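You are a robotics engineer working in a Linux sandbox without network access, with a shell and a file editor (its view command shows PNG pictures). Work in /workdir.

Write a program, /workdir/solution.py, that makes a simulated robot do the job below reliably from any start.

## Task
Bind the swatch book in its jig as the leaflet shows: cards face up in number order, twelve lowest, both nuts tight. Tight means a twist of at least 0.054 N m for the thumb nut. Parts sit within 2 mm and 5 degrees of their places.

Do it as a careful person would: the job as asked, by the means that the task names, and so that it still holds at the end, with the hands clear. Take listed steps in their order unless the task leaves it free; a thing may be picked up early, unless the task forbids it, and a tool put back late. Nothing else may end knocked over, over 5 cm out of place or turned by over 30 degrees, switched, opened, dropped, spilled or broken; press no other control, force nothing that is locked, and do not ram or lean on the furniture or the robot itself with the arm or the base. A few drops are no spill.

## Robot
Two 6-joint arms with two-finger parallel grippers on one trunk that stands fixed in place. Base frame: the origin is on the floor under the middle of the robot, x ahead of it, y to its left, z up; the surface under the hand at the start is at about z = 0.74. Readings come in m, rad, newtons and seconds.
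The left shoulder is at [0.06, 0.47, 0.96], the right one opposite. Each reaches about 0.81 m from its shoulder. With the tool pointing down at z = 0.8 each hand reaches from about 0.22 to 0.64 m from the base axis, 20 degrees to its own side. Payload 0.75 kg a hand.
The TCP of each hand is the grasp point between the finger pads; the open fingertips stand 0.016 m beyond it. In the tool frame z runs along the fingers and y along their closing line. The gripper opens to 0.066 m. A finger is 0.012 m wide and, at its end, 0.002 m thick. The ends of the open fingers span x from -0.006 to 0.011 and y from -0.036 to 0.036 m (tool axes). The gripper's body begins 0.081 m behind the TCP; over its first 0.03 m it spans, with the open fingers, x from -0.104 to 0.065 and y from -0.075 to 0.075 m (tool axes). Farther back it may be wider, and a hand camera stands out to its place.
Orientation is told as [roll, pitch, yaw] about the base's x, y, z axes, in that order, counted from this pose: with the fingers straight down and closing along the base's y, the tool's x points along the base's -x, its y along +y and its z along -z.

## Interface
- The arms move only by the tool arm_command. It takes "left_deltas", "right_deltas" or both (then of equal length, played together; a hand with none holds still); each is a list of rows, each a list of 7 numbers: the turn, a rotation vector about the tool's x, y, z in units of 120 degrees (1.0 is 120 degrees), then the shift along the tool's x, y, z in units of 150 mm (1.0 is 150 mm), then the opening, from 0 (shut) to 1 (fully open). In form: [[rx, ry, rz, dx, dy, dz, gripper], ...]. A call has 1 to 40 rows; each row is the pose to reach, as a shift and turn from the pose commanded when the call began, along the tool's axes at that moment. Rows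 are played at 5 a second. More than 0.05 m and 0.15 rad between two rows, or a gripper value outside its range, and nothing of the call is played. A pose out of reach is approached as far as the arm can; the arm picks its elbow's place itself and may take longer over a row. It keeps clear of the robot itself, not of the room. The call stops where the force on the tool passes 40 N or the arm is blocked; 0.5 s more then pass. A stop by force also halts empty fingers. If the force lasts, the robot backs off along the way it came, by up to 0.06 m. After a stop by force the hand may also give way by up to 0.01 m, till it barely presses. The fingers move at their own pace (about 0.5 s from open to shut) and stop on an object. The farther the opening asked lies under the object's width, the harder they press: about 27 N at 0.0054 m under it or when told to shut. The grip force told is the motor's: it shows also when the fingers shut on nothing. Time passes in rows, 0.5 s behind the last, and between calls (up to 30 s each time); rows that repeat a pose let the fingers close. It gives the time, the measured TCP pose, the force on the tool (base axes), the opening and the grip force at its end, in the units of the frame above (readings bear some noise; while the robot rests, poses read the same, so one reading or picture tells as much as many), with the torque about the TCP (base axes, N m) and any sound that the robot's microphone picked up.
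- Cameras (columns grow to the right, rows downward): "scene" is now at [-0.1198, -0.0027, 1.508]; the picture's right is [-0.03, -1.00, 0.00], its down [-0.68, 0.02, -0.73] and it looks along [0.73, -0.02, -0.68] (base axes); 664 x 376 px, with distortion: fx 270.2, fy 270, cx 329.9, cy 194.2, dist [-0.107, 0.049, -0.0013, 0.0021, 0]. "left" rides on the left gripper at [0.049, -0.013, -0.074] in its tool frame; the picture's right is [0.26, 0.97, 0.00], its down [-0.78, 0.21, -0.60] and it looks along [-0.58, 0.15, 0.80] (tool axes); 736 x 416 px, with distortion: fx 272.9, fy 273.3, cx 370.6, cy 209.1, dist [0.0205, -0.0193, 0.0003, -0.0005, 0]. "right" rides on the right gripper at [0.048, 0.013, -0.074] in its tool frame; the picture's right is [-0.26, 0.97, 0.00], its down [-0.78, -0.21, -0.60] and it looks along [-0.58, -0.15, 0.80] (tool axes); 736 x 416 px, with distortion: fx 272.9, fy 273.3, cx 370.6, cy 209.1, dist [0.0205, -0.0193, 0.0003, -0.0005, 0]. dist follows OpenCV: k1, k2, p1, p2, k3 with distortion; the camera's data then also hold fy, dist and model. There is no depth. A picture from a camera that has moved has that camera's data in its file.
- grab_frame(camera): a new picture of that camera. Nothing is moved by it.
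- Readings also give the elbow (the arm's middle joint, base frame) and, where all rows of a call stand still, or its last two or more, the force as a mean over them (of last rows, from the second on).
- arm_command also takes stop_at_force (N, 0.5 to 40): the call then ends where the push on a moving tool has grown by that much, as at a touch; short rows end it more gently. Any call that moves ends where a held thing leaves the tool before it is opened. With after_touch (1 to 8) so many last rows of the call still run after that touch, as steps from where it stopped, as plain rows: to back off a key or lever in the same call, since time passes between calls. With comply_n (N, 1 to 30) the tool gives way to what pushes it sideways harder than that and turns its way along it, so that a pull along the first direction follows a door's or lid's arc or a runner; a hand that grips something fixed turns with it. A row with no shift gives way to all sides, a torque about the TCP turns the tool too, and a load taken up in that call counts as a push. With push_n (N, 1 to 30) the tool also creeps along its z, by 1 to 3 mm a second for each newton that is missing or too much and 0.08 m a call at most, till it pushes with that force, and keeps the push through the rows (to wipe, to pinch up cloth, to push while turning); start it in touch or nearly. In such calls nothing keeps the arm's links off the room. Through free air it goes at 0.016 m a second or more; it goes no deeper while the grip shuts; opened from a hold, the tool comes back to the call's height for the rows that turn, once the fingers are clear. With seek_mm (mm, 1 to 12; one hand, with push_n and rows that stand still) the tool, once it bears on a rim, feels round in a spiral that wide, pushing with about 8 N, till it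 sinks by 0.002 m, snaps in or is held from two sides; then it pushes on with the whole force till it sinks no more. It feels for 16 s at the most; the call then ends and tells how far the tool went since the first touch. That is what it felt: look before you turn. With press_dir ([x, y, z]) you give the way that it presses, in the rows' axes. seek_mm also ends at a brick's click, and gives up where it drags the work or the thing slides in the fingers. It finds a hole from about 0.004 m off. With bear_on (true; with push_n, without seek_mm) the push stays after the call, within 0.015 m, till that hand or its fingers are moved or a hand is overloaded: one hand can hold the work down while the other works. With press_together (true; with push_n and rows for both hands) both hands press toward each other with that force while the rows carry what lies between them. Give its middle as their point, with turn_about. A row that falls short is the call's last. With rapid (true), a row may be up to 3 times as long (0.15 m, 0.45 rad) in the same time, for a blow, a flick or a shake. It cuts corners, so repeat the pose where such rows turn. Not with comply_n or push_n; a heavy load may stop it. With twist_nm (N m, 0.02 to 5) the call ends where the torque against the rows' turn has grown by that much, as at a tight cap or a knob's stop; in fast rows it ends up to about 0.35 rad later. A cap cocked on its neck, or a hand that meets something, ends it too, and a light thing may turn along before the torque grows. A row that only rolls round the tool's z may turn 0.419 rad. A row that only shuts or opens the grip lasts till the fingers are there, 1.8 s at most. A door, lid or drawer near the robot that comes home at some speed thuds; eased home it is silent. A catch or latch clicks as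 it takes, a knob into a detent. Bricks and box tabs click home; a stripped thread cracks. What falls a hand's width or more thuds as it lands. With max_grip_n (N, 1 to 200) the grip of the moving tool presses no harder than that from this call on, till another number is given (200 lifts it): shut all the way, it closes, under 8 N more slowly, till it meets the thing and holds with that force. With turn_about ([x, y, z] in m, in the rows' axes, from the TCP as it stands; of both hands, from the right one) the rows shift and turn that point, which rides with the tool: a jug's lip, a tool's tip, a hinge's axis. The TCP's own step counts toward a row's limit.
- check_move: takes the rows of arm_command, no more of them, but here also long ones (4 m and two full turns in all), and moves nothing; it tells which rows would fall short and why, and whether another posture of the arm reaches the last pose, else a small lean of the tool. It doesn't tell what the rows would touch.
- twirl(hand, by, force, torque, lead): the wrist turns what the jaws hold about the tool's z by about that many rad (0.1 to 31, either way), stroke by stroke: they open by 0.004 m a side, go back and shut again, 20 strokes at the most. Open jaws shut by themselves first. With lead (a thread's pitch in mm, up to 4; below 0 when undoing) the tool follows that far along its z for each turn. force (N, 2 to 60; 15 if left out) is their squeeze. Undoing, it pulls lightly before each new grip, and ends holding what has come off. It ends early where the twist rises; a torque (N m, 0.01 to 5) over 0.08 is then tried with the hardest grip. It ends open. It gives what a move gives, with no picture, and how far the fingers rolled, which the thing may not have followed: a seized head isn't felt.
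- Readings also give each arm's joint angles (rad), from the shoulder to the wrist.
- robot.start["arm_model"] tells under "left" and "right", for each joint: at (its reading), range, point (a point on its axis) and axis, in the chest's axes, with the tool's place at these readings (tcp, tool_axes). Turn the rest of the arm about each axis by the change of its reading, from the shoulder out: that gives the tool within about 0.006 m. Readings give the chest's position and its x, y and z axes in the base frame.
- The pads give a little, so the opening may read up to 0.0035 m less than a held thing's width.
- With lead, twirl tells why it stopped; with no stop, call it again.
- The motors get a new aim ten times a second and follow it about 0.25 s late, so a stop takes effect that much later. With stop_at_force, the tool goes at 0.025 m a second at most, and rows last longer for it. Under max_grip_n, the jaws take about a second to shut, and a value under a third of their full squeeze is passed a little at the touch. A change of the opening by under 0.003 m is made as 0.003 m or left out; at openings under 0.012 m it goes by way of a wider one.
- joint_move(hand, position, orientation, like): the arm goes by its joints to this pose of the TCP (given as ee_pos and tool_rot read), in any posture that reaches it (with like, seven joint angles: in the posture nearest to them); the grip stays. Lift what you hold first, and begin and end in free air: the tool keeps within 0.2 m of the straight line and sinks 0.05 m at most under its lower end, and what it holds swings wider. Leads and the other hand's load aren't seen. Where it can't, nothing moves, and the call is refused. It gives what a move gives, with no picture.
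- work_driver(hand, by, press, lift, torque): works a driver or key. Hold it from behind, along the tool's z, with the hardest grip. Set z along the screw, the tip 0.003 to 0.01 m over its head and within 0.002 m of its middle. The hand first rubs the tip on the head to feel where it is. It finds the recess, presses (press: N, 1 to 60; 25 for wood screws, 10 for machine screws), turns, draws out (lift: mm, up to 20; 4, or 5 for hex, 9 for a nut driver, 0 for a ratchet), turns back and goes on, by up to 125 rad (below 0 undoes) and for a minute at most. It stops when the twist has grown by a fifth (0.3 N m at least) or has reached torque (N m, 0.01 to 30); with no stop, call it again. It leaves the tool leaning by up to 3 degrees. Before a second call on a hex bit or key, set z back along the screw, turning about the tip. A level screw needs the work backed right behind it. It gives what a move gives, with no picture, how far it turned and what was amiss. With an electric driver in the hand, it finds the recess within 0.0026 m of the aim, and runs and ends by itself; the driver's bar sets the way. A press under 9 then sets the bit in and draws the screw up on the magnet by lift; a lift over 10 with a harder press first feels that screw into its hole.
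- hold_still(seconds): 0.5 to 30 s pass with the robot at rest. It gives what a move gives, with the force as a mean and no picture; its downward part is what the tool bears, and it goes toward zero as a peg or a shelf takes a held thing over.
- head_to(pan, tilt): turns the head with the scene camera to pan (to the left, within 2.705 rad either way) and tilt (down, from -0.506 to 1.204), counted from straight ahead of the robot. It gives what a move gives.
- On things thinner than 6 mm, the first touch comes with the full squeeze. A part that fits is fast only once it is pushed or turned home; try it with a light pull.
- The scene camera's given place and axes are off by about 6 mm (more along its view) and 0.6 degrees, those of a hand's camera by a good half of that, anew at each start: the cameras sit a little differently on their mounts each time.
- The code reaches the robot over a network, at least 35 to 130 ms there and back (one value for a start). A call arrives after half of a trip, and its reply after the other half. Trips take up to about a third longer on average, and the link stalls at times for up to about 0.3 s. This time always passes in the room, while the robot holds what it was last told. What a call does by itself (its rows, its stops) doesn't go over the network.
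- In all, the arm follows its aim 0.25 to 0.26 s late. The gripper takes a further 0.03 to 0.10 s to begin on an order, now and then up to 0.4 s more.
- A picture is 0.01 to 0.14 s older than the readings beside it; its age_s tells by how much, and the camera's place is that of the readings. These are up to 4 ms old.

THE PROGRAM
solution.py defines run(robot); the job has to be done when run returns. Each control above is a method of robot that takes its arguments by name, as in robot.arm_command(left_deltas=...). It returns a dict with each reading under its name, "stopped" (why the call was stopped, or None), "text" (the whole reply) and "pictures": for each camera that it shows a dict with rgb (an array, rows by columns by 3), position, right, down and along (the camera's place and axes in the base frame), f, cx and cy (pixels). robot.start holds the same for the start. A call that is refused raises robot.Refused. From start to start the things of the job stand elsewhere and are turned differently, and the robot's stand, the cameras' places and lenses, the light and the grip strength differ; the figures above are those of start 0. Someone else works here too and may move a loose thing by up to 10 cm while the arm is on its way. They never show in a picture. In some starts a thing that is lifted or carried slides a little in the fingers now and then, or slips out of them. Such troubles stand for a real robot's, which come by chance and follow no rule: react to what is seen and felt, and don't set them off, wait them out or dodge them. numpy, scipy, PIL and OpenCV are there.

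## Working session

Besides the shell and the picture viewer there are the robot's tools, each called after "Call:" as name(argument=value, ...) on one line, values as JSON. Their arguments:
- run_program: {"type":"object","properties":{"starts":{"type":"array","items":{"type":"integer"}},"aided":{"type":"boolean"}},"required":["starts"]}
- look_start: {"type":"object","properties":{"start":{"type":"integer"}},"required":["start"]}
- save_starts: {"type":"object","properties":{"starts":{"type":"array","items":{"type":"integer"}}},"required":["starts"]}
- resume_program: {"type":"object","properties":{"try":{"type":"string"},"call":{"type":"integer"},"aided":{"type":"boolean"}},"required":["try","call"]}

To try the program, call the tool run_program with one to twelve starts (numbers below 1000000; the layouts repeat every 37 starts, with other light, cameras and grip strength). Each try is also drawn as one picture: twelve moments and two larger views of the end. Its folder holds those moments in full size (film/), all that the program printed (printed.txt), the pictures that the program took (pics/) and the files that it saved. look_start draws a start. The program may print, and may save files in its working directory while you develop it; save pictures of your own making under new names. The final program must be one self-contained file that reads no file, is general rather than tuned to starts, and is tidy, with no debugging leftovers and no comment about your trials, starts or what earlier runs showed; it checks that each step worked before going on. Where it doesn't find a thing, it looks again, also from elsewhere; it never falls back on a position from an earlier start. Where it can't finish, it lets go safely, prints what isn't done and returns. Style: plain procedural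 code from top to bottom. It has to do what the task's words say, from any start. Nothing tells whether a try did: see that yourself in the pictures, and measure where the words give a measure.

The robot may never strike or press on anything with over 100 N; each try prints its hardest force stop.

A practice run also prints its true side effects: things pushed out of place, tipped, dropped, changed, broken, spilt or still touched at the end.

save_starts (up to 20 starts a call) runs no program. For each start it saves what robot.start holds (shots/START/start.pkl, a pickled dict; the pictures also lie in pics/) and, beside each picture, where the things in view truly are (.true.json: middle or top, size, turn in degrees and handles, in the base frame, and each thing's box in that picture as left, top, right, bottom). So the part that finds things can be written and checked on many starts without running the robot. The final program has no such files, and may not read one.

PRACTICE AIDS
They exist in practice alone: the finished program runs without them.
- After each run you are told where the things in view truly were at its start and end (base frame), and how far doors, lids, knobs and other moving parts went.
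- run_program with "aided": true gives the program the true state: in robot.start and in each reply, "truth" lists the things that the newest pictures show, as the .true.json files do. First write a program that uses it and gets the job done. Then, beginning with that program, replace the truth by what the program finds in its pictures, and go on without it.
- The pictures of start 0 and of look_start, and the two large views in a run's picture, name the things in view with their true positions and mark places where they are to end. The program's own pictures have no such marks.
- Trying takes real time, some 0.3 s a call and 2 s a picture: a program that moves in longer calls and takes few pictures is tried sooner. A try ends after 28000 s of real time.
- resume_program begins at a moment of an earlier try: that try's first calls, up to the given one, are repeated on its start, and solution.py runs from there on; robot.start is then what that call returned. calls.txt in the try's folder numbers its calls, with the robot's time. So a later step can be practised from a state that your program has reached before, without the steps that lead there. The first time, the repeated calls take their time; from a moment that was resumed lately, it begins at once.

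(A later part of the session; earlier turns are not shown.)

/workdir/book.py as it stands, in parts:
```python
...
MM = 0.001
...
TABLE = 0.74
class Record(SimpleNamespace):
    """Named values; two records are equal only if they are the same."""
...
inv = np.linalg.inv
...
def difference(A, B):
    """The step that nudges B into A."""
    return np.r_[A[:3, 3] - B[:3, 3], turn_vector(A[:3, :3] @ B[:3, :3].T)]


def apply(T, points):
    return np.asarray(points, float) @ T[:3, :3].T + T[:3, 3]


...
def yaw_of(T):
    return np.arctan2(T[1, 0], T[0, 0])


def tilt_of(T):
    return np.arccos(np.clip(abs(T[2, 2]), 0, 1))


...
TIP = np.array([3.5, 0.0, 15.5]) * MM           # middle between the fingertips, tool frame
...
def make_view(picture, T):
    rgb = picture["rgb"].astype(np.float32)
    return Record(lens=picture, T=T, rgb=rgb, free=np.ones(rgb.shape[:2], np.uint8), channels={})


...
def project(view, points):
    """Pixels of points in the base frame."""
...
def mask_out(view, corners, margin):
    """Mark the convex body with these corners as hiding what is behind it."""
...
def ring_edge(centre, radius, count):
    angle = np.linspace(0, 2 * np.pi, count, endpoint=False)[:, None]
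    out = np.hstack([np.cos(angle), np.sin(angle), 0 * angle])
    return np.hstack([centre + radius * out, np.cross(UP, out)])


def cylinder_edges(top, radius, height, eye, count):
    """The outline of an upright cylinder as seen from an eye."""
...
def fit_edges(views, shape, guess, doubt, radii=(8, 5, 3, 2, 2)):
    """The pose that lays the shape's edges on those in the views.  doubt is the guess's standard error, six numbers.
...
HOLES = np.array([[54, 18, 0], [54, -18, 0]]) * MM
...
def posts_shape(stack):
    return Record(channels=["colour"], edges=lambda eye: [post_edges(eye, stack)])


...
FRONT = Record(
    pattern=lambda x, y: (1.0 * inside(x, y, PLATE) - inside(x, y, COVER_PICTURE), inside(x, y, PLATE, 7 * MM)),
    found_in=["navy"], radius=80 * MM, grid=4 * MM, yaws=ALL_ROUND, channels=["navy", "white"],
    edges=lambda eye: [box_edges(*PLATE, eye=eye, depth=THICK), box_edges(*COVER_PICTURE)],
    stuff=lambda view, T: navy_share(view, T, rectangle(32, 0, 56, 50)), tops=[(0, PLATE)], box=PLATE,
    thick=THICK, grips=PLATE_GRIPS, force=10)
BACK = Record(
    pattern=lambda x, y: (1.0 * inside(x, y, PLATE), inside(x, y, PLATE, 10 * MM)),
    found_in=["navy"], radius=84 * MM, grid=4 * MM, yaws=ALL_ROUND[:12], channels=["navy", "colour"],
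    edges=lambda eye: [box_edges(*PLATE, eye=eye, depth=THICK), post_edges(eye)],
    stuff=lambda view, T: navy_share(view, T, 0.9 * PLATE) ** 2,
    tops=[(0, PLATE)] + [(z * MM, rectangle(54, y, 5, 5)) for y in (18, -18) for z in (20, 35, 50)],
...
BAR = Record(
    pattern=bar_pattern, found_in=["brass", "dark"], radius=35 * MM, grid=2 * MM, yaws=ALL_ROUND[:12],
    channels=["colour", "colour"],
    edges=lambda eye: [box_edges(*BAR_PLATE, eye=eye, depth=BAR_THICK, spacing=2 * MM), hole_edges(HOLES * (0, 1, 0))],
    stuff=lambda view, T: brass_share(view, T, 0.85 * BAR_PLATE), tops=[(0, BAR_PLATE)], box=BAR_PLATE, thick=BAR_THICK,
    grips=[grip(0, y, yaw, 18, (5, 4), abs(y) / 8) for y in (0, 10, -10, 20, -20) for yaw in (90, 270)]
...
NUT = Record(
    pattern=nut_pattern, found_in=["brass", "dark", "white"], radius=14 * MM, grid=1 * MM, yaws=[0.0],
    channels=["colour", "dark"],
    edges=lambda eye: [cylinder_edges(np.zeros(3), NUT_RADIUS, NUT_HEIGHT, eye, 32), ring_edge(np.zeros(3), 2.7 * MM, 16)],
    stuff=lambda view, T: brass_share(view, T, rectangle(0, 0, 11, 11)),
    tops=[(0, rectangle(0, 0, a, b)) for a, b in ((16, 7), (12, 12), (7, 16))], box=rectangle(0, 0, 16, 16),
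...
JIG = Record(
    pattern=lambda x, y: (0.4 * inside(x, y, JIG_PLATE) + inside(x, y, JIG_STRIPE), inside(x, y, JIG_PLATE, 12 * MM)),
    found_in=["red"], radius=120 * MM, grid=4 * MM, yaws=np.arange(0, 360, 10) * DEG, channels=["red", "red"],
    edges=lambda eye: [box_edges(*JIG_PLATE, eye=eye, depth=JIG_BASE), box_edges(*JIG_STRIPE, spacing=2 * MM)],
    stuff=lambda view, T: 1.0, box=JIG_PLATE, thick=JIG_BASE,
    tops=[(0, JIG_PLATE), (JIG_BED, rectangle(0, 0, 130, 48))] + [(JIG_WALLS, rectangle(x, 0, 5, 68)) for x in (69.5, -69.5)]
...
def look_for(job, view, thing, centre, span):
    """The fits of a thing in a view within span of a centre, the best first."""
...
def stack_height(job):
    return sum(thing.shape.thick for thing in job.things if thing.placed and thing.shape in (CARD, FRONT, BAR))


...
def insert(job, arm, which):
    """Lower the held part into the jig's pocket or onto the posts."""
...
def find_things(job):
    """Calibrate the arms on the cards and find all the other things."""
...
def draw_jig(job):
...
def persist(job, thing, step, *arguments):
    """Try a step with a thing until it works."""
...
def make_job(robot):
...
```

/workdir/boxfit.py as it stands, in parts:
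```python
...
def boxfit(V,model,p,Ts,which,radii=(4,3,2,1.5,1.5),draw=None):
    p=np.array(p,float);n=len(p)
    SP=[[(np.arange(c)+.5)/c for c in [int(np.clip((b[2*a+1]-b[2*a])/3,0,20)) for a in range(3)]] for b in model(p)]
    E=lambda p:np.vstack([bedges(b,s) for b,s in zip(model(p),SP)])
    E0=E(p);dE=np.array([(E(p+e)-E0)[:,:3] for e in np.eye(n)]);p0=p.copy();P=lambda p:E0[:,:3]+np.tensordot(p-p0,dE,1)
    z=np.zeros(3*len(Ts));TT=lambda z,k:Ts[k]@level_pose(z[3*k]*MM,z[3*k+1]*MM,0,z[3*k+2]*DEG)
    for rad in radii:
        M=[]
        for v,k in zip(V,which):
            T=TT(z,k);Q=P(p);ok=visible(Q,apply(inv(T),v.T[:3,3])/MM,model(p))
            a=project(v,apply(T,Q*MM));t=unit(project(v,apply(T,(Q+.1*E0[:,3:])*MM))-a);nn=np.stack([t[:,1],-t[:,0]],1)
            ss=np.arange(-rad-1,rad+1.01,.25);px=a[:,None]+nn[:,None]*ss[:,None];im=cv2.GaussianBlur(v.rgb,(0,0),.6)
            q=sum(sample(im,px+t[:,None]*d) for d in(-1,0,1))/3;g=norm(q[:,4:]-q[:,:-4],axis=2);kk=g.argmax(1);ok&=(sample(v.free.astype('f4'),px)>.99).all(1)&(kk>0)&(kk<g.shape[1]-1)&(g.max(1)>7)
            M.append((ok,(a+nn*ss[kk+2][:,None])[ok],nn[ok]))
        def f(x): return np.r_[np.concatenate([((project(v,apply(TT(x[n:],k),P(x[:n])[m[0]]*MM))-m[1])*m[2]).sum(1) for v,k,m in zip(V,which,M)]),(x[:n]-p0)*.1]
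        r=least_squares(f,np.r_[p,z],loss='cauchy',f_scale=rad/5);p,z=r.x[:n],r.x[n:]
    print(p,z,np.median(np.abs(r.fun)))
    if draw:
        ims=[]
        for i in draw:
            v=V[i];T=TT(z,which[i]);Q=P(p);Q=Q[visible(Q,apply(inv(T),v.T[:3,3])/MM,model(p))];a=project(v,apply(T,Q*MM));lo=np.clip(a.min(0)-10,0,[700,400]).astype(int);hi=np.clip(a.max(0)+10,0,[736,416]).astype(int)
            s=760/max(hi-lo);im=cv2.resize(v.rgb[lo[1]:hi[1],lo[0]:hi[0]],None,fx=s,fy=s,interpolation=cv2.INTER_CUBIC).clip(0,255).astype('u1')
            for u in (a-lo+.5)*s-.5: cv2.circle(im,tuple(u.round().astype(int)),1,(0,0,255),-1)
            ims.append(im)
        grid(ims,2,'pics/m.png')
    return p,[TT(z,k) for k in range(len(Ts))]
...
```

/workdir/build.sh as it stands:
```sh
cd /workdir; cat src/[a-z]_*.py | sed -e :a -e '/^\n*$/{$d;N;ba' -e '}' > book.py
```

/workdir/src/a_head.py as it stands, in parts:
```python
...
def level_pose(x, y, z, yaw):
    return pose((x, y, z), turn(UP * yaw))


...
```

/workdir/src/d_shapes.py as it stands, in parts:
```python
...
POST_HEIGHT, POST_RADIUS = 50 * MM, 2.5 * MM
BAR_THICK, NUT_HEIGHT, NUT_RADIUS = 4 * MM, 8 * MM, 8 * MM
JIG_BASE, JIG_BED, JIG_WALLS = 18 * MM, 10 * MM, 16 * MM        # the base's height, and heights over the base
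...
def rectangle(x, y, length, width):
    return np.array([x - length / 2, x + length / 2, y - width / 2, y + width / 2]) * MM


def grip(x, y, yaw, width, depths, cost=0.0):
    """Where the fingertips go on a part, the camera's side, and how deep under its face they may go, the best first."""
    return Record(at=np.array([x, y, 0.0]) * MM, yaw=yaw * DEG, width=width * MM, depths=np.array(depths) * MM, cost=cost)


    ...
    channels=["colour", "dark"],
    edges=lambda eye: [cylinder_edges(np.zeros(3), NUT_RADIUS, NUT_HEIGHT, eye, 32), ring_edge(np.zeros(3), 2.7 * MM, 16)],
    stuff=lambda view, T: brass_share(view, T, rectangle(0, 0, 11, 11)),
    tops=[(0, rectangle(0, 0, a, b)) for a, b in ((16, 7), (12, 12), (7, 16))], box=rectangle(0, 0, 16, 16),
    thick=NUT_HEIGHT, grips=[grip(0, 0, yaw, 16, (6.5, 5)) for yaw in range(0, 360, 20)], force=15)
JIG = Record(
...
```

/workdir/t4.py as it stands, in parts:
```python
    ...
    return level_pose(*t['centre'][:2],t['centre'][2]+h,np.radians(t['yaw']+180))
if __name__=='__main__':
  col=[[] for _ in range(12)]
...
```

```bash
cd /workdir; head -5 runs/009_start17/calls.txt | cut -c1-200; tail -2 runs/009_start17/calls.txt | cut -c1-200
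cat > dev.py <<'E'
# dev hooks: record views, compare with truth, checkpoints
import sys,pickle,time,copy,traceback,inspect
sys.path.insert(0,'/workdir')
import book
from book import *
np.set_printoptions(precision=2,suppress=True,linewidth=200)
NAMES='lemon ochre orange scarlet rose violet ultramarine turquoise sap burnt slate lamp'.split()
VIEWS=[];TAG=[''];CALLS=[0];TR={};NOW=[0.0];CK={};T0=time.time()
def log(*a): print(f'[{CALLS[0]} {NOW[0]:.0f}s v{len(VIEWS)-1}]',*a,flush=True)
def hook(name):
    def deco(f):
        old=getattr(book,name);new=lambda *a,**k:f(old,*a,**k);setattr(book,name,new);globals()[name]=new;return new
    return deco
@hook('hand_view')
def _(old,arm):
    v=old(arm)
    VIEWS.append(dict(side=arm.side,q=arm.q,T=v.T,tool=arm.T,opening=arm.opening,lens={k:x for k,x in v.lens.items() if k!='rgb'},png=cv2.imencode('.png',v.lens['rgb'])[1],free=cv2.imencode('.png',v.free)[1],t=arm.reply['t'],tag=inspect.stack()[2].function,marks=[]))
    return v
SH={k:getattr(book,k) for k in'CARD FRONT BACK BAR NUT JIG'.split()}
def shname(s): return next(k for k,v in SH.items() if v is s)
def desc(T): return f'{T[:3,3]*1e3-(0,0,740)} y{np.degrees(yaw_of(T)):.1f} t{np.degrees(tilt_of(T)):.1f}'
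def tru(thing):
    t=TR.get(NAMES[thing.number-1] if thing.number else {'jig':'binding'}.get(thing.name,thing.name.split()[0]))
    return f" true {np.array(t['centre'])*1e3-(0,0,740)} y{(t['yaw']+360)%360-180:.1f} t{t.get('tilt')}" if t else ''
BEST=[None]
@hook('fit_thing')
def _(old,job,views,thing,*a,**k):
    f=old(job,views,thing,*a,**k)
    if BEST[0] is None or f.score>=BEST[0].score: BEST[0]=f
    return f
def best(thing):
    f=BEST[0];BEST[0]=None
    if f is None: return 'none'
    VIEWS[-1]['marks'].append((shname(thing.shape),f.T));return f's{f.score:.2f}/{f.support:.2f}/{f.seen:.2f}'
@hook('sight')
def _(old,job,view,thing):
    BEST[0]=None;was=thing.T;r=old(job,view,thing);log('sight',thing.name,r,best(thing),desc(thing.T),'d',(thing.T-was)[:3,3]*1e3,tru(thing));return r
@hook('close_look')
def _(old,job,thing,*a):
    BEST[0]=None;r=old(job,thing,*a);log('close',thing.name,r,best(thing),desc(thing.T) if r else a,tru(thing));return r
@hook('fit_in_hand')
def _(old,job,arm):
    BEST[0]=None;was=arm.in_hand
    try: return old(job,arm)
    finally: d=difference(arm.in_hand,was);log('inhand',best(arm.held),'d',d[:3]*1e3,np.degrees(d[3:]),f'open {arm.opening*1e3:.1f} F{arm.reply[arm.side+"_gripper_force"]}')
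@hook('sight_posts')
def _(old,job,view):
    was=job.back.T;VIEWS[-1]['marks'].append((stack_height(job),was));old(job,view);VIEWS[-1]['marks'][-1]=(stack_height(job),job.back.T)
    log('posts d',(apply(job.back.T,HOLES.mean(0))-apply(was,HOLES.mean(0)))*1e3,f'y{np.degrees(yaw_of(job.back.T)):.1f}')
@hook('settle')
def _(old,arm,goal,tol=1.2e-3,points=TIP,tries=6):
    c=CALLS[0];r=old(arm,goal,tol,points,tries)
    if tol<1e-3: log(f'settle {CALLS[0]-c} calls',(apply(arm.T,points)-apply(goal,points)).reshape(-1,3).mean(0)*1e3)
    return r
@hook('take_hold')
def _(old,job,thing,g):
    log('TAKE',thing.name,g.arm.side,f'cost{g.cost:.1f} lean{np.degrees(tilt_of(g.hand)):.0f} at',apply(g.hand,TIP)*1e3,f'w{g.width*1e3:.0f} o{g.opening*1e3:.0f}');old(job,thing,g)
    log('held',(g.arm.T-thing.T@g.hand)[:3,3]*1e3,f'open {g.arm.opening*1e3:.1f}')
def save(**k): pickle.dump(dict(views=VIEWS,ck=CK,truth=TR,**k),open('log.pkl','wb'))
def load_view(d):
    v=make_view(dict(d['lens'],rgb=cv2.imdecode(d['png'],1)),d['T']);v.free=cv2.imdecode(d['free'],0);v.tool=d['tool'];v.q=d['q'];v.opening=d['opening'];v.side=d['side'];v.tag=d.get('tag');v.marks=d.get('marks',[]);return v
def truth(r): return {t['name'].split()[0]:t for t in r.get('truth',[])}
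def armstate(arm): return {k:copy.deepcopy(v) for k,v in vars(arm).items() if k not in('robot','reply','held','grasp','sightings','fingers')}
def checkpoint(job,name):
    CK[CALLS[0]]=dict(arms=[armstate(a) for a in job.arms],things={t.name:(t.T,t.placed) for t in job.things},
        held=[(a.held.name,{k:v for k,v in vars(a.grasp).items() if k!='arm'}) if a.held else None for a in job.arms],
        drags=[(b.name,a.side,s,e) for b,a,s,e in job.drags],more={k:v for k,v in vars(job).items() if isinstance(v,(np.ndarray,float,int))})
    log('CHECKPOINT',name,f'real {time.time()-T0:.0f}s')
def restore(robot,run,call,start=None):
    c=pickle.load(open(f'/workdir/runs/{run}/log.pkl','rb'))['ck'][call]
    r=Record(start=pickle.load(open('/workdir/shots/0/start.pkl','rb')));job=make_job(r);by={t.name:t for t in job.things}
    for a,s,h in zip(job.arms,c['arms'],c['held']):
        vars(a).update(s);a.robot=robot;a.reply={'t':0}
        if h: a.held=by[h[0]];a.grasp=Record(arm=a,**h[1])
    for n,(T,p) in c['things'].items(): by[n].T,by[n].placed=T,p
    job.drags=[(by[b],job.arms[a=='right'],s,e) for b,a,s,e in c['drags']];vars(job).update(c['more']);CALLS[0]=call
    return job
def watch(robot):
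    TR.update(truth(robot.start))
    for name in'arm_command grab_frame twirl hold_still'.split():
        def w(f):
            def g(**k):
                CALLS[0]+=1;r=f(**k);TR.update(truth(r));NOW[0]=r.get('t',NOW[0]);return r
            return g
        setattr(robot,name,w(getattr(robot,name)))
E
cat > show.py <<'E'
# show.py run cols scale idx...   (views from log.pkl, with mask outline and fits); env CROP=x0,y0,x1,y1
from dev import *
import os
def outline(v,sc=1):
    im=cv2.resize(v.rgb.astype(np.uint8),None,fx=sc,fy=sc,interpolation=cv2.INTER_AREA if sc<1 else cv2.INTER_CUBIC)
    for s,T in getattr(v,'marks',[])*(not os.environ.get('PLAIN')):
        shape=SH[s] if isinstance(s,str) else posts_shape(s)
        for e in shape.edges(apply(inv(T),v.T[:3,3])):
            for u in project(v,apply(T,e[:,:3])): cv2.circle(im,tuple(((u+.5)*sc-.5).round().astype(int)),int(sc>=1),(0,255,0) if isinstance(s,str) else (255,0,255),-1)
    return im
def grid(ims,cols,out):
    H=max(i.shape[0] for i in ims);W=max(i.shape[1] for i in ims);M=np.zeros(((len(ims)+cols-1)//cols*H,cols*W,3),np.uint8)
    for k,i in enumerate(ims): M[k//cols*H:k//cols*H+i.shape[0],k%cols*W:k%cols*W+i.shape[1]]=i
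    cv2.imwrite(out,M[...,::-1])
if __name__=='__main__':
    L=pickle.load(open(f'runs/{sys.argv[1]}/log.pkl','rb'));cols=int(sys.argv[2]);sc=float(sys.argv[3]);ims=[]
    idx=[]
    for a in sys.argv[4:]: idx+=list(range(*map(int,a.split(':')))) if ':' in a else [int(a)]
    for k in idx:
        v=load_view(L['views'][k]);im=outline(v,sc)
        if os.environ.get('CROP'): a,b,c,d=(int(int(x)*sc) for x in os.environ['CROP'].split(','));im=im[b:d,a:c].copy()
        cv2.putText(im,f'{k} {v.side} {v.tag}',(4,im.shape[0]-6),0,.5,(255,0,255),1);ims.append(im)
    grid(ims,cols,'pics/m.png')
E
cat > solution.py <<'E'
import sys
sys.path.insert(0,'/workdir')
from dev import *
def run(robot):
    watch(robot);job=make_job(robot)
    try:
        find_things(job);checkpoint(job,'found')
        draw_jig(job);checkpoint(job,'drawn')
        for part in job.parts[:-2]:
            while not part.placed:
                persist(job,part,fit_part,part)
            checkpoint(job,part.name)
    except Exception:
        traceback.print_exc(file=sys.stdout)
    finally:
        save()
E
sh build.sh; python - <<'E'
import sys;sys.path.insert(0,'/workdir')
from show import *
# nut detector offline
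L=pickle.load(open('runs/008_start4/log.pkl','rb'))
r=Record(start=pickle.load(open('/workdir/shots/4/start.pkl','rb')));job=make_job(r)
ims=[]
for k in (32,33,14,38,39,40,41,42):
    v=load_view(L['views'][k]);t=time.time()
    c=v.T[:3,3]+v.T[:3,2]*.0
    fits=look_for(job,v,job.nuts[0],np.r_[apply(v.tool,(0,0,.1))[:2],TABLE],.2)
    print(k,f'{time.time()-t:.1f}s',[(round(f.score,2),round(f.support,2),desc(f.T)) for f in fits[:2]])
    v.marks=[('NUT',f.T) for f in fits[:2]];ims.append(outline(v,.7))
grid(ims,3,'pics/m.png')
E
```

```text
1 2.8 s arm_command
2 3.0 s grab_frame
3 6.7 s arm_command
4 6.8 s grab_frame
5 8.7 s arm_command
69 115.4 s arm_command
70 115.5 s grab_frame
32 0.4s [(np.float64(0.68), np.float64(0.68), '[ 672.87 -263.58   12.52] y-0.2 t7.8'), (np.float64(0.65), np.float64(0.65), '[ 671.81 -263.65   13.92] y0.3 t15.4')]
33 0.4s [(np.float64(0.75), np.float64(0.75), '[ 679.07 -263.22    5.5 ] y0.3 t6.5'), (np.float64(0.68), np.float64(0.68), '[ 677.39 -262.44    7.39] y0.2 t5.4')]
14 0.4s [(np.float64(0.39), np.float64(0.39), '[ 296.01 -105.33   12.29] y0.1 t16.3'), (np.float64(0.28), np.float64(0.28), '[ 296.46 -105.65   11.86] y0.1 t4.9')]
38 0.4s [(np.float64(0.85), np.float64(0.85), '[ 293.24 -105.78    8.99] y-0.2 t6.0'), (np.float64(0.82), np.float64(0.82), '[ 293.09 -104.59   11.06] y0.1 t8.7')]
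39 0.4s [(np.float64(0.41), np.float64(0.5), '[ 369.68 -175.95   13.9 ] y0.1 t16.9'), (np.float64(0.37), np.float64(0.45), '[ 369.71 -176.37   13.66] y0.2 t16.6')]
40 0.4s [(np.float64(0.0), np.float64(0.22), '[ 365.03 -393.18   14.5 ] y-0.0 t0.5'), (np.float64(0.0), np.float64(0.26), '[ 395.98 -323.35   13.27] y0.0 t1.3')]
41 0.4s [(np.float64(0.48), np.float64(0.48), '[ 620.86 -325.44   15.85] y0.0 t2.6'), (np.float64(0.42), np.float64(0.42), '[ 620.47 -326.01   16.45] y0.1 t12.5')]
42 0.2s [(np.float64(0.94), np.float64(0.94), '[ 675.41 -263.35    9.65] y-0.1 t3.0'), (np.float64(0.94), np.float64(0.94), '[ 674.61 -263.21   10.77] y-0.0 t3.0')]
```

View /workdir/pics/m.png

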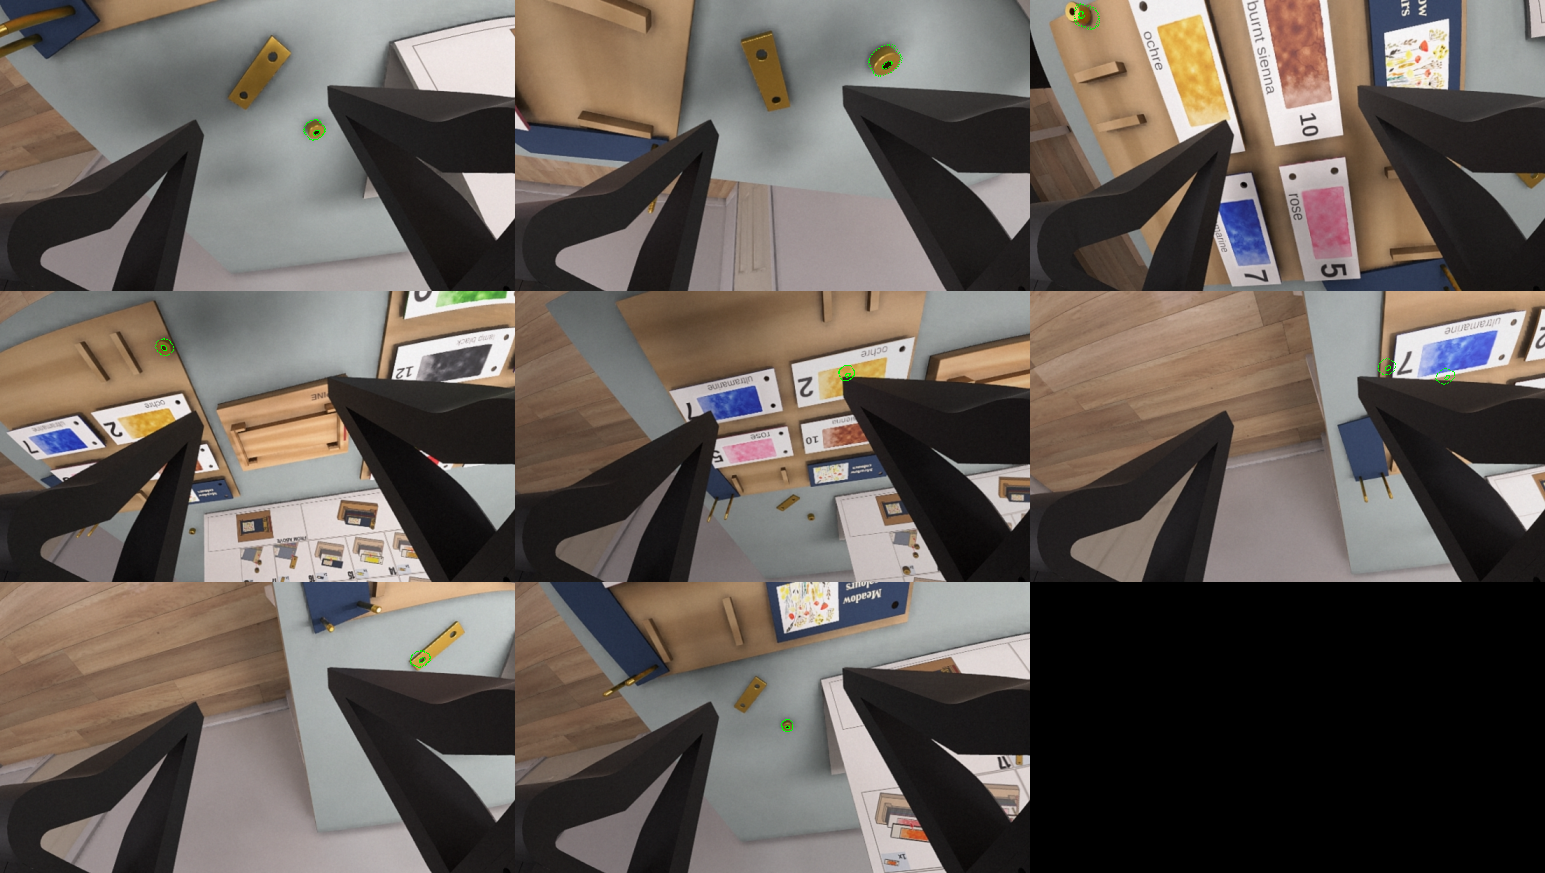

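```bash
cd /workdir; cat > t6.py <<'E'
from show import *
L=pickle.load(open('runs/008_start4/log.pkl','rb'))
V={k:load_view(L['views'][k]) for k in (32,33,42,14,38)}
ims=[]
for ks,p in(((32,33,42),(.677,-.2635,.748)),((14,38),(.293,-.106,.753))):
  res=[]
  for R in(6.5,7,7.5,8,8.5):
    for H in(5,6,7,8,9):
      for h in(2.1,2.5,2.9):
        sh=Record(channels=['colour','dark'],edges=lambda eye:[cylinder_edges(np.zeros(3),R*MM,H*MM,eye,32),ring_edge(np.zeros(3),h*MM,16)])
        fs=[fit_edges([V[k]],sh,level_pose(*p[:2],p[2]-.008+H*MM,0),[.004,.004,.0005,.003,.003,.01]) for k in ks]
        res.append((round(sum(f.support for f in fs),2),R,H,h,[np.round(f.T[:3,3]*1e3,1) for f in fs]))
  res.sort(key=lambda r:-r[0])
  for r in res[:5]: print(r)
  for k in ks:
    u=project(V[k],np.array(p)).round().astype(int);im=cv2.copyMakeBorder(V[k].rgb.astype(np.uint8),40,40,40,40,0)[u[1]:u[1]+80,u[0]:u[0]+80];ims.append(cv2.resize(im,None,fx=5,fy=5,interpolation=cv2.INTER_CUBIC))
grid(ims,3,'pics/m.png')
E
python t6.py
```

```text
(np.float64(2.77), 7.5, 9, 2.5, [array([ 675.7, -262.5,  749. ]), array([ 676.2, -262.2,  748.9]), array([ 675.9, -263.5,  749. ])])
(np.float64(2.76), 7.5, 9, 2.9, [array([ 675.6, -262.5,  748.9]), array([ 676.2, -262.2,  748.8]), array([ 676. , -263.5,  749. ])])
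(np.float64(2.68), 7, 9, 2.5, [array([ 675.7, -262.4,  749. ]), array([ 675.9, -262.1,  749. ]), array([ 675.9, -263.4,  749. ])])
(np.float64(2.68), 7, 9, 2.9, [array([ 675.7, -262.4,  749. ]), array([ 675.9, -262.1,  749. ]), array([ 676. , -263.4,  749. ])])
(np.float64(2.47), 7, 8, 2.5, [array([ 676.5, -262.2,  748. ]), array([ 676.4, -262.1,  748.1]), array([ 676.4, -263.5,  748. ])])
(np.float64(1.26), 8, 9, 2.9, [array([ 291.9, -102.8,  754.1]), array([ 292.9, -103.5,  754. ])])
(np.float64(1.22), 7.5, 9, 2.1, [array([ 292.3, -102.5,  754.1]), array([ 292.7, -103.6,  754. ])])
(np.float64(1.18), 8, 9, 2.5, [array([ 291.9, -102.8,  754.1]), array([ 292.9, -103.5,  754. ])])
(np.float64(1.15), 8, 5, 2.9, [array([ 294. , -105.3,  750. ]), array([ 293.2, -105.4,  750. ])])
(np.float64(1.14), 7.5, 8, 2.5, [array([ 292.2, -103.4,  753. ]), array([ 292.8, -104.1,  753. ])])
```

View /workdir/pics/m.png

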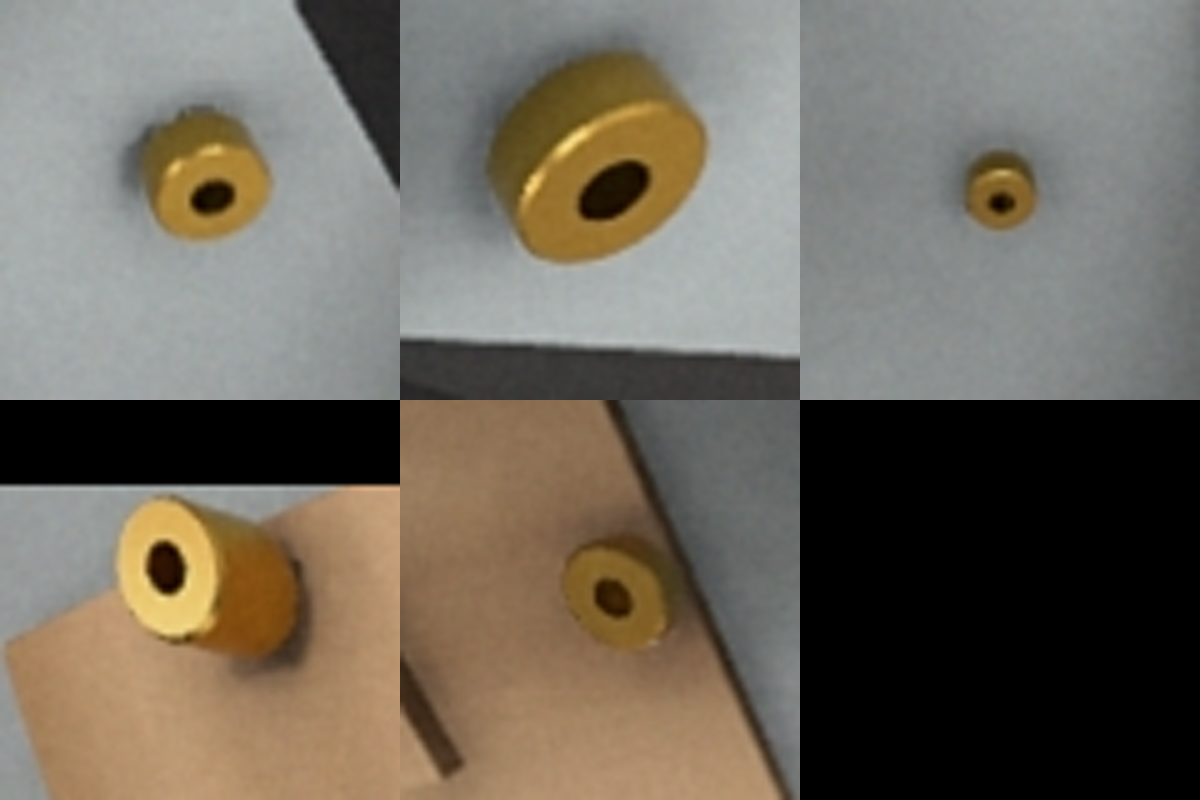

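```bash
cd /workdir; sed -i 's/for R in(6.5,7,7.5,8,8.5)/for R in(7,7.25,7.5,7.75,8)/; s/for H in(5,6,7,8,9)/for H in(9,9.5,10,10.5,11,12,13)/; s/for h in(2.1,2.5,2.9)/for h in(2.5,2.7)/; s/\[.004,.004,.0005,.003,.003,.01\]/[.004,.004,.001,.003,.003,.01]/' t6.py; python t6.py | sed 's/np.float64//; s/array//g'
```

```text
((2.79), 7.25, 9, 2.5, [([ 675.7, -262.5,  749. ]), ([ 676.1, -262.1,  748.8]), ([ 676. , -263.4,  748.9])])
((2.77), 7.25, 9, 2.7, [([ 675.7, -262.5,  749. ]), ([ 676.1, -262.2,  748.8]), ([ 676. , -263.4,  748.9])])
((2.76), 7.5, 9, 2.7, [([ 675.8, -262.4,  748.8]), ([ 676.5, -262.3,  748.5]), ([ 676. , -263.5,  748.9])])
((2.75), 7.5, 9, 2.5, [([ 675.8, -262.5,  748.8]), ([ 676.4, -262.3,  748.6]), ([ 676. , -263.5,  748.9])])
((2.68), 7, 9.5, 2.7, [([ 675.4, -262.5,  749.5]), ([ 675.8, -262. ,  749.2]), ([ 675.8, -263.3,  749.4])])
((1.72), 7, 10, 2.5, [([ 292.8, -102.6,  755.3]), ([ 292.8, -103.3,  755. ])])
((1.72), 7, 10.5, 2.7, [([ 293. , -102.7,  755.7]), ([ 292.8, -103. ,  755.4])])
((1.72), 7.5, 10.5, 2.7, [([ 292.9, -102.8,  755.5]), ([ 292.7, -103. ,  755.4])])
((1.7), 7, 10.5, 2.5, [([ 293.1, -102.8,  755.7]), ([ 292.7, -103.1,  755.5])])
((1.7), 7, 11, 2.7, [([ 293.3, -102.9,  756. ]), ([ 292.7, -102.9,  755.9])])
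```

```bash
cd /workdir; python - <<'E'
s=open('src/d_shapes.py').read()
s=s.replace("4 * MM, 8 * MM, 8 * MM","4 * MM, 9.5 * MM, 7.2 * MM").replace("2.7 * MM, 16)","2.5 * MM, 16)").replace("rectangle(0, 0, 11, 11)","rectangle(0, 0, 10, 10)")
s=s.replace("((16, 7), (12, 12), (7, 16))], box=rectangle(0, 0, 16, 16)","((14, 6), (11, 11), (6, 14))], box=rectangle(0, 0, 14, 14)").replace("grip(0, 0, yaw, 16, (6.5, 5))","grip(0, 0, yaw, 14, (7.5, 6, 4.5))")
open('src/d_shapes.py','w').write(s)
E
sh build.sh
```

```text
(no output)
```

Call:
run_program(starts=[27,4], aided=true)

```text
start 27: the program ran to its end; ended at 169 s after 86 calls; force stops 0; side effects: none; picture: runs/010_start27/film.png
truly, at the start (base frame, m): binding jig middle [0.435, 0.06, 0.757], turned -90.0 degrees; back cover middle [0.56, -0.378, 0.77], turned 173.0 degrees; lemon yellow swatch card middle [0.474, 0.285, 0.755], turned -87.0 degrees; ochre swatch card middle [0.395, -0.127, 0.755], turned -92.0 degrees; orange swatch card middle [0.302, 0.426, 0.755], turned -87.0 degrees; scarlet swatch card middle [0.556, 0.29, 0.755], turned -87.0 degrees; rose swatch card middle [0.47, -0.28, 0.755], turned -92.0 degrees; violet swatch card middle [0.384, 0.43, 0.755], turned -87.0 degrees; ultramarine swatch card middle [0.388, -0.276, 0.755], turned -92.0 degrees; turquoise swatch card middle [0.466, 0.435, 0.755], turned -87.0 degrees; sap green swatch card middle [0.311, 0.276, 0.755], turned -87.0 degrees; burnt sienna swatch card middle [0.477, -0.13, 0.755], turned -92.0 degrees; slate grey swatch card middle [0.548, 0.439, 0.755], turned -87.0 degrees; lamp black swatch card middle [0.393, 0.28, 0.755], turned -87.0 degrees; front cover middle [0.559, -0.134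, 0.755], turned -92.0 degrees; spine bar middle [0.281, 0.1, 0.742], turned -161.0 degrees
truly, at the end (base frame, m): binding jig middle [0.435, 0.06, 0.757], turned -90.0 degrees; back cover middle [0.56, -0.378, 0.77], turned 173.0 degrees; lemon yellow swatch card middle [0.474, 0.285, 0.755], turned -87.0 degrees; ochre swatch card middle [0.395, -0.127, 0.755], turned -92.0 degrees; orange swatch card middle [0.302, 0.426, 0.755], turned -87.0 degrees; scarlet swatch card middle [0.556, 0.29, 0.755], turned -87.0 degrees; rose swatch card middle [0.47, -0.28, 0.755], turned -92.0 degrees; violet swatch card middle [0.384, 0.43, 0.755], turned -87.0 degrees; ultramarine swatch card middle [0.388, -0.276, 0.755], turned -92.0 degrees; turquoise swatch card middle [0.466, 0.435, 0.755], turned -87.0 degrees; sap green swatch card middle [0.311, 0.276, 0.755], turned -87.0 degrees; burnt sienna swatch card middle [0.477, -0.13, 0.755], turned -92.0 degrees; lamp black swatch card middle [0.393, 0.28, 0.755], turned -87.0 degrees; front cover middle [0.559, -0.134, 0.755], turned -92.0 degrees; spine bar middle [0.281, 0.1, 0.742], turned -161.0 degrees; thumb nut middle [0.452, -0.385, 0.745], turned -16.0 degrees
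[52 93s v24] close jig True s0.98/0.98/0.73 [434.09  59.74  17.68] y90.1 t0.1  true [435.  60.  17.] y90.0 t0
[59 108s v27] close front cover True s0.97/0.97/0.98 [ 559.09 -132.08   16.31] y87.5 t1.4  true [ 559. -134.   15.] y88.0 t0
[64 120s v29] close spine bar True s0.95/0.95/1.00 [279.56  99.68   4.34] y19.7 t1.1  true [281. 100.   2.] y19.0 t0
[71 135s v32] close back cover True s0.95/0.95/0.99 [ 560.77 -373.55    6.9 ] y-6.9 t7.1  true [ 560. -378.   30.] y-7.0 t7
[75 144s v34] close first nut True s0.96/0.96/1.00 [ 452.72 -384.05   11.29] y-0.5 t0.6 
[83 159s v38] close second nut True s0.94/0.94/1.00 [ 280.67 -151.39   17.67] y0.1 t1.5 
[83 159s v38] CHECKPOINT found real 123s
[83 159s v38] TAKE jig left cost0.1 lean0 at [0.  0.  1.5] w48 o58
[86 169s v39] sight jig False s0.37/0.50/0.34 [434.09  59.74  17.68] y90.1 t0.1 d [0. 0. 0.]  true [435.  60.  17.] y90.0 t0
Traceback (most recent call last):
  File "solution.py", line 8, in run
    draw_jig(job);checkpoint(job,'drawn')
    ~~~~~~~~^^^^^
  File "/workdir/book.py", line 1267, in draw_jig
    drag(job, job.jig, (-draw, 0))
    ~~~~^^^^^^^^^^^^^^^^^^^^^^^^^^
  File "/workdir/book.py", line 1230, in drag
    take_hold(job, thing, grasp)
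    ~~~~~~~~~^^^^^^^^^^^^^^^^^^^
  File "/workdir/dev.py", line 12, in <lambda>
    old=getattr(book,name);new=lambda *a,**k:f(old,*a,**k);setattr(book,name,new);globals()[name]=new;return new
                                             ~^^^^^^^^^^^^
  File "/workdir/dev.py", line 57, in _
    log('TAKE',thing.name,g.arm.side,f'cost{g.cost:.1f} lean{np.degrees(tilt_of(g.hand)):.0f} at',apply(g.hand,TIP)*1e3,f'w{g.width*1e3:.0f} o{g.opening*1e3:.0f}');old(job,thing,g)
                                                                                                                                                                    ~~~^^^^^^^^^^^^^
  File "/workdir/book.py", line 1031, in take_hold
    raise Trouble(f"the {thing.name} is not where it was")
book.Trouble: the jig is not where it was

start 4: the program ran to its end; ended at 278 s after 148 calls; force stops 0; side effects: swatch back is still touched; swatch back does not stay where it was left; picture: runs/010_start4/film.png
truly, at the start (base frame, m): binding jig middle [0.435, 0.01, 0.757], turned -90.0 degrees; back cover middle [0.497, -0.42, 0.771], turned -172.0 degrees; lemon yellow swatch card middle [0.466, 0.203, 0.755], turned -93.0 degrees; ochre swatch card middle [0.368, -0.172, 0.755], turned -92.0 degrees; orange swatch card middle [0.309, 0.361, 0.755], turned -93.0 degrees; scarlet swatch card middle [0.547, 0.199, 0.755], turned -93.0 degrees; rose swatch card middle [0.443, -0.324, 0.755], turned -92.0 degrees; violet swatch card middle [0.391, 0.357, 0.755], turned -93.0 degrees; ultramarine swatch card middle [0.362, -0.322, 0.755], turned -92.0 degrees; turquoise swatch card middle [0.473, 0.353, 0.755], turned -93.0 degrees; sap green swatch card middle [0.302, 0.211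, 0.755], turned -93.0 degrees; burnt sienna swatch card middle [0.45, -0.176, 0.755], turned -92.0 degrees; slate grey swatch card middle [0.555, 0.349, 0.755], turned -93.0 degrees; lamp black swatch card middle [0.384, 0.207, 0.755], turned -93.0 degrees; front cover middle [0.532, -0.179, 0.755], turned -92.0 degrees; spine bar middle [0.616, -0.299, 0.742], turned 38.0 degrees
truly, at the end (base frame, m): binding jig middle [0.435, 0.01, 0.757], turned -90.0 degrees; back cover middle [0.532, -0.105, 0.824], turned -90.0 degrees; lemon yellow swatch card middle [0.466, 0.203, 0.755], turned -93.0 degrees; ochre swatch card middle [0.368, -0.172, 0.755], turned -92.0 degrees; orange swatch card middle [0.309, 0.361, 0.755], turned -93.0 degrees; scarlet swatch card middle [0.547, 0.199, 0.755], turned -93.0 degrees; rose swatch card middle [0.443, -0.324, 0.755], turned -92.0 degrees; violet swatch card middle [0.391, 0.357, 0.755], turned -93.0 degrees; ultramarine swatch card middle [0.362, -0.322, 0.755], turned -92.0 degrees; turquoise swatch card middle [0.473, 0.353, 0.755], turned -93.0 degrees; sap green swatch card middle [0.302, 0.211, 0.755], turned -93.0 degrees; burnt sienna swatch card middle [0.45, -0.176, 0.755], turned -92.0 degrees; slate grey swatch card middle [0.555, 0.349, 0.755], turned -93.0 degrees; lamp black swatch card middle [0.384, 0.207, 0.755], turned -93.0 degrees; front cover middle [0.532, -0.179, 0.755], turned -92.0 degrees; spine bar middle [0.616, -0.299, 0.742], turned 38.0 degrees
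2s v36] close back cover True s0.97/0.97/0.99 [ 496.89 -419.44    6.55] y8.2 t6.4  true [ 497. -420.   31.] y8.0 t6
[83 150s v38] close front cover True s0.98/0.98/0.98 [ 534.21 -181.38   16.01] y87.1 t1.9  true [ 532. -179.   15.] y88.0 t0
[87 158s v40] close spine bar True s0.97/0.97/1.00 [ 616.9  -301.68    3.22] y37.3 t2.1  true [ 616. -299.    2.] y-142.0 t0
[93 171s v43] close first nut False s0.50/0.50/1.00 (array([ 0.59, -0.29,  0.78]), 0.03) 
[97 180s v45] close second nut False s0.44/0.44/1.00 (array([ 0.59, -0.29,  0.78]), 0.03) 
[105 195s v49] close first nut True s0.95/0.95/1.00 [ 677.43 -262.32    8.79] y0.4 t0.3 
[119 223s v56] close second nut False s0.05/0.21/1.00 (array([ 0.66, -0.25,  0.78]), 0.03) 
[133 252s v62] close second nut True s0.94/0.94/1.00 [ 293.39 -102.42   16.77] y0.0 t1.3 
[133 252s v62] CHECKPOINT found real 192s
[133 252s v62] CHECKPOINT drawn real 192s
[133 252s v62] TAKE back cover right cost4.9 lean25 at [54.   18.   23.99] w5 o23
[135 260s v63] sight back cover True s0.84/0.84/0.79 [ 496.87 -419.91    6.4 ] y7.9 t7.3 d [-0.02 -0.47 -0.15]  true [ 497. -420.   31.] y8.0 t6
[145 271s v63] held [-0.06  0.77 -0.94] open 3.8
[148 278s v64] inhand s0.71/0.79/0.40 d [0. 0. 0.] [0. 0. 0.] open 3.8 F16.3
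the hand does not show the back cover as it should; trying again
Traceback (most recent call last):
  File "solution.py", line 11, in run
    persist(job,part,fit_part,part)
    ~~~~~~~^^^^^^^^^^^^^^^^^^^^^^^^
  File "/workdir/book.py", line 1313, in persist
    return step(job, *arguments)
  File "/workdir/book.py", line 1306, in fit_part
    (screw_on if part.shape is NUT else insert)(job, grasp.arm, grasp.goal)
    ~~~~~~~~~~~~~~~~~~~~~~~~~~~~~~~~~~~~~~~~~~~^^^^^^^^^^^^^^^^^^^^^^^^^^^^
  File "/workdir/book.py", line 1128, in insert
    take_aim(job, arm, seats(job, part)[which], entry)
    ~~~~~~~~^^^^^^^^^^^^^^^^^^^^^^^^^^^^^^^^^^^^^^^^^^
  File "/workdir/book.py", line 1115, in take_aim
    view = fit_in_hand(job, arm)
  File "/workdir/dev.py", line 12, in <lambda>
    old=getattr(book,name);new=lambda *a,**k:f(old,*a,**k);setattr(book,name,new);globals()[name]=new;return new
                                             ~^^^^^^^^^^^^
  File "/workdir/dev.py", line 44, in _
    try: return old(job,arm)
                ~~~^^^^^^^^^
  File "/workdir/book.py", line 1006, in fit_in_hand
    raise Trouble(f"the hand does not show the {thing.name} as it should")
book.Trouble: the hand does not show the back cover as it should
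```

```bash
cd /workdir; python show.py 010_start27 1 1 39; cp pics/m.png pics/a.png; python show.py 010_start4 1 1 63 64; python - <<'E'
import cv2,numpy as np
a=cv2.imread('pics/a.png');b=cv2.imread('pics/m.png');cv2.imwrite('pics/m.png',np.hstack([np.vstack([a,a*0]),b]))
E
cat runs/010_start4/printed.txt | head -12 | cut -c1-170
```

```text
[52 91s v24] close jig False s0.98/0.98/0.65 (array([0.44, 0.01, 0.76]), 0.03)  true [435.  10.  17.] y90.0 t0
[59 105s v27] close jig False s0.50/0.50/0.54 (array([ 0.42, -0.17,  0.76]), 0.03)  true [435.  10.  17.] y90.0 t0
[66 119s v30] close jig False s0.98/0.98/0.66 (array([0.44, 0.01, 0.76]), 0.03)  true [435.  10.  17.] y90.0 t0
[72 129s v33] close jig True s0.98/0.98/0.74 [437.24   7.23  18.11] y89.7 t0.2  true [435.  10.  17.] y90.0 t0
[79 142s v36] close back cover True s0.97/0.97/0.99 [ 496.89 -419.44    6.55] y8.2 t6.4  true [ 497. -420.   31.] y8.0 t6
[83 150s v38] close front cover True s0.98/0.98/0.98 [ 534.21 -181.38   16.01] y87.1 t1.9  true [ 532. -179.   15.] y88.0 t0
[87 158s v40] close spine bar True s0.97/0.97/1.00 [ 616.9  -301.68    3.22] y37.3 t2.1  true [ 616. -299.    2.] y-142.0 t0
[93 171s v43] close first nut False s0.50/0.50/1.00 (array([ 0.59, -0.29,  0.78]), 0.03) 
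[97 180s v45] close second nut False s0.44/0.44/1.00 (array([ 0.59, -0.29,  0.78]), 0.03) 
[105 195s v49] close first nut True s0.95/0.95/1.00 [ 677.43 -262.32    8.79] y0.4 t0.3 
[119 223s v56] close second nut False s0.05/0.21/1.00 (array([ 0.66, -0.25,  0.78]), 0.03) 
[133 252s v62] close second nut True s0.94/0.94/1.00 [ 293.39 -102.42   16.77] y0.0 t1.3 
```

View /workdir/pics/m.png

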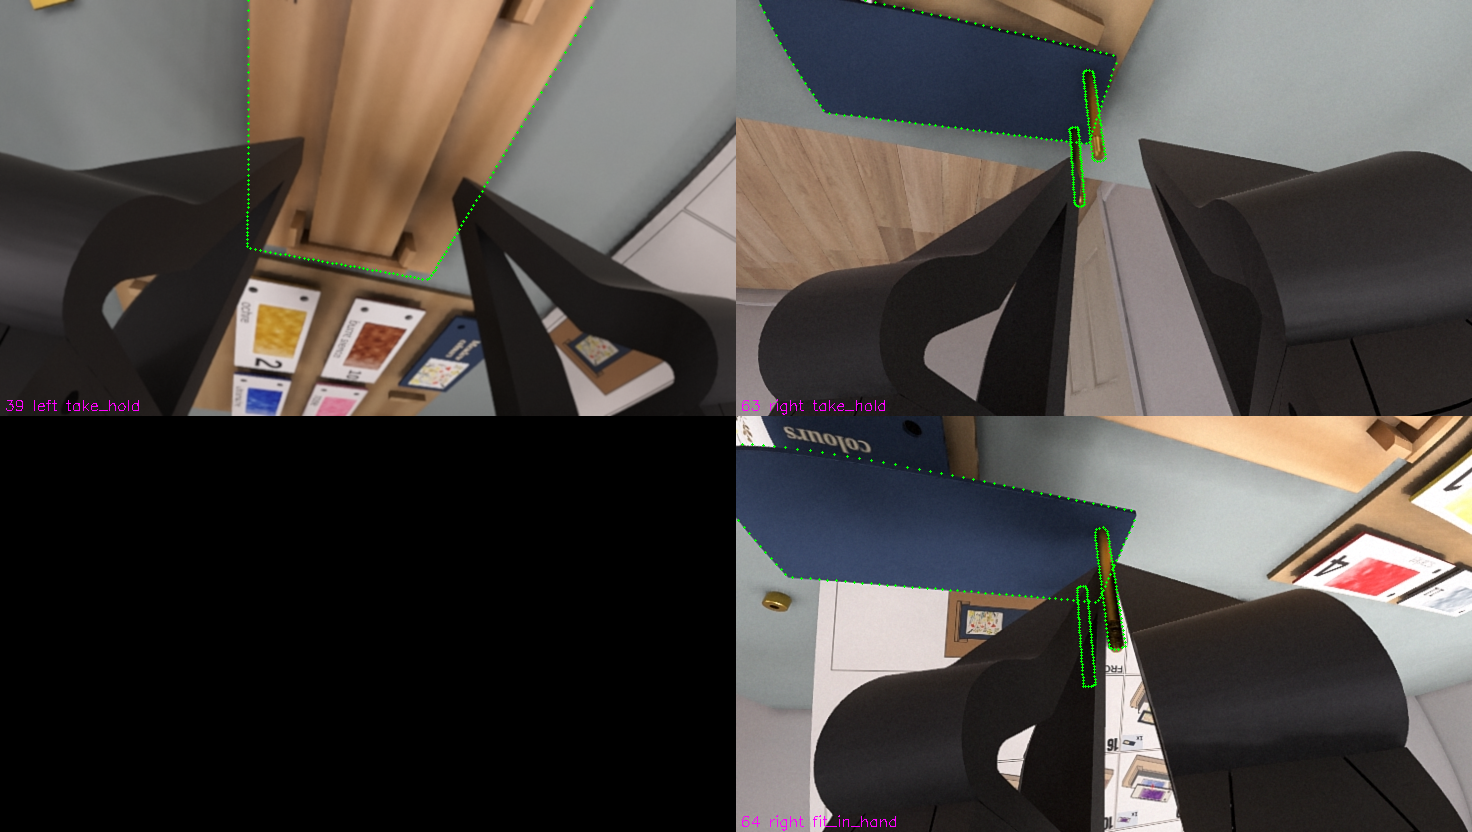

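```bash
cd /workdir; cat > t7.py <<'E'
from show import *
H=FINGER_HULLS[:2]+[np.array([(x,y,z) for y in(24,75) for x,z in((27,-50),(31,-58),(20,-44),(0,-44),(-20,-55),(10,-75))])*MM]
ims=[]
for run,k in(('010_start4',64),('010_start4',63),('010_start27',39),('010_start27',5)):
    v=load_view(pickle.load(open(f'runs/{run}/log.pkl','rb'))['views'][k]);v.marks=[];im=np.clip((outline(v)/255.)**.6*255,0,255).astype(np.uint8)
    for h,c in zip(H,((255,0,0),(0,255,0),(0,255,255))):
        v.free[:]=1
        for s in(1,-1): mask_out(v,apply(v.tool,(h+(0,v.opening/2,0))*(1,s,1)),1)
        cv2.drawContours(im,cv2.findContours(1-v.free,cv2.RETR_LIST,cv2.CHAIN_APPROX_NONE)[0],-1,c)
    ims.append(im)
grid(ims,2,'pics/m.png')
E
python t7.py
```

```text
(no output)
```

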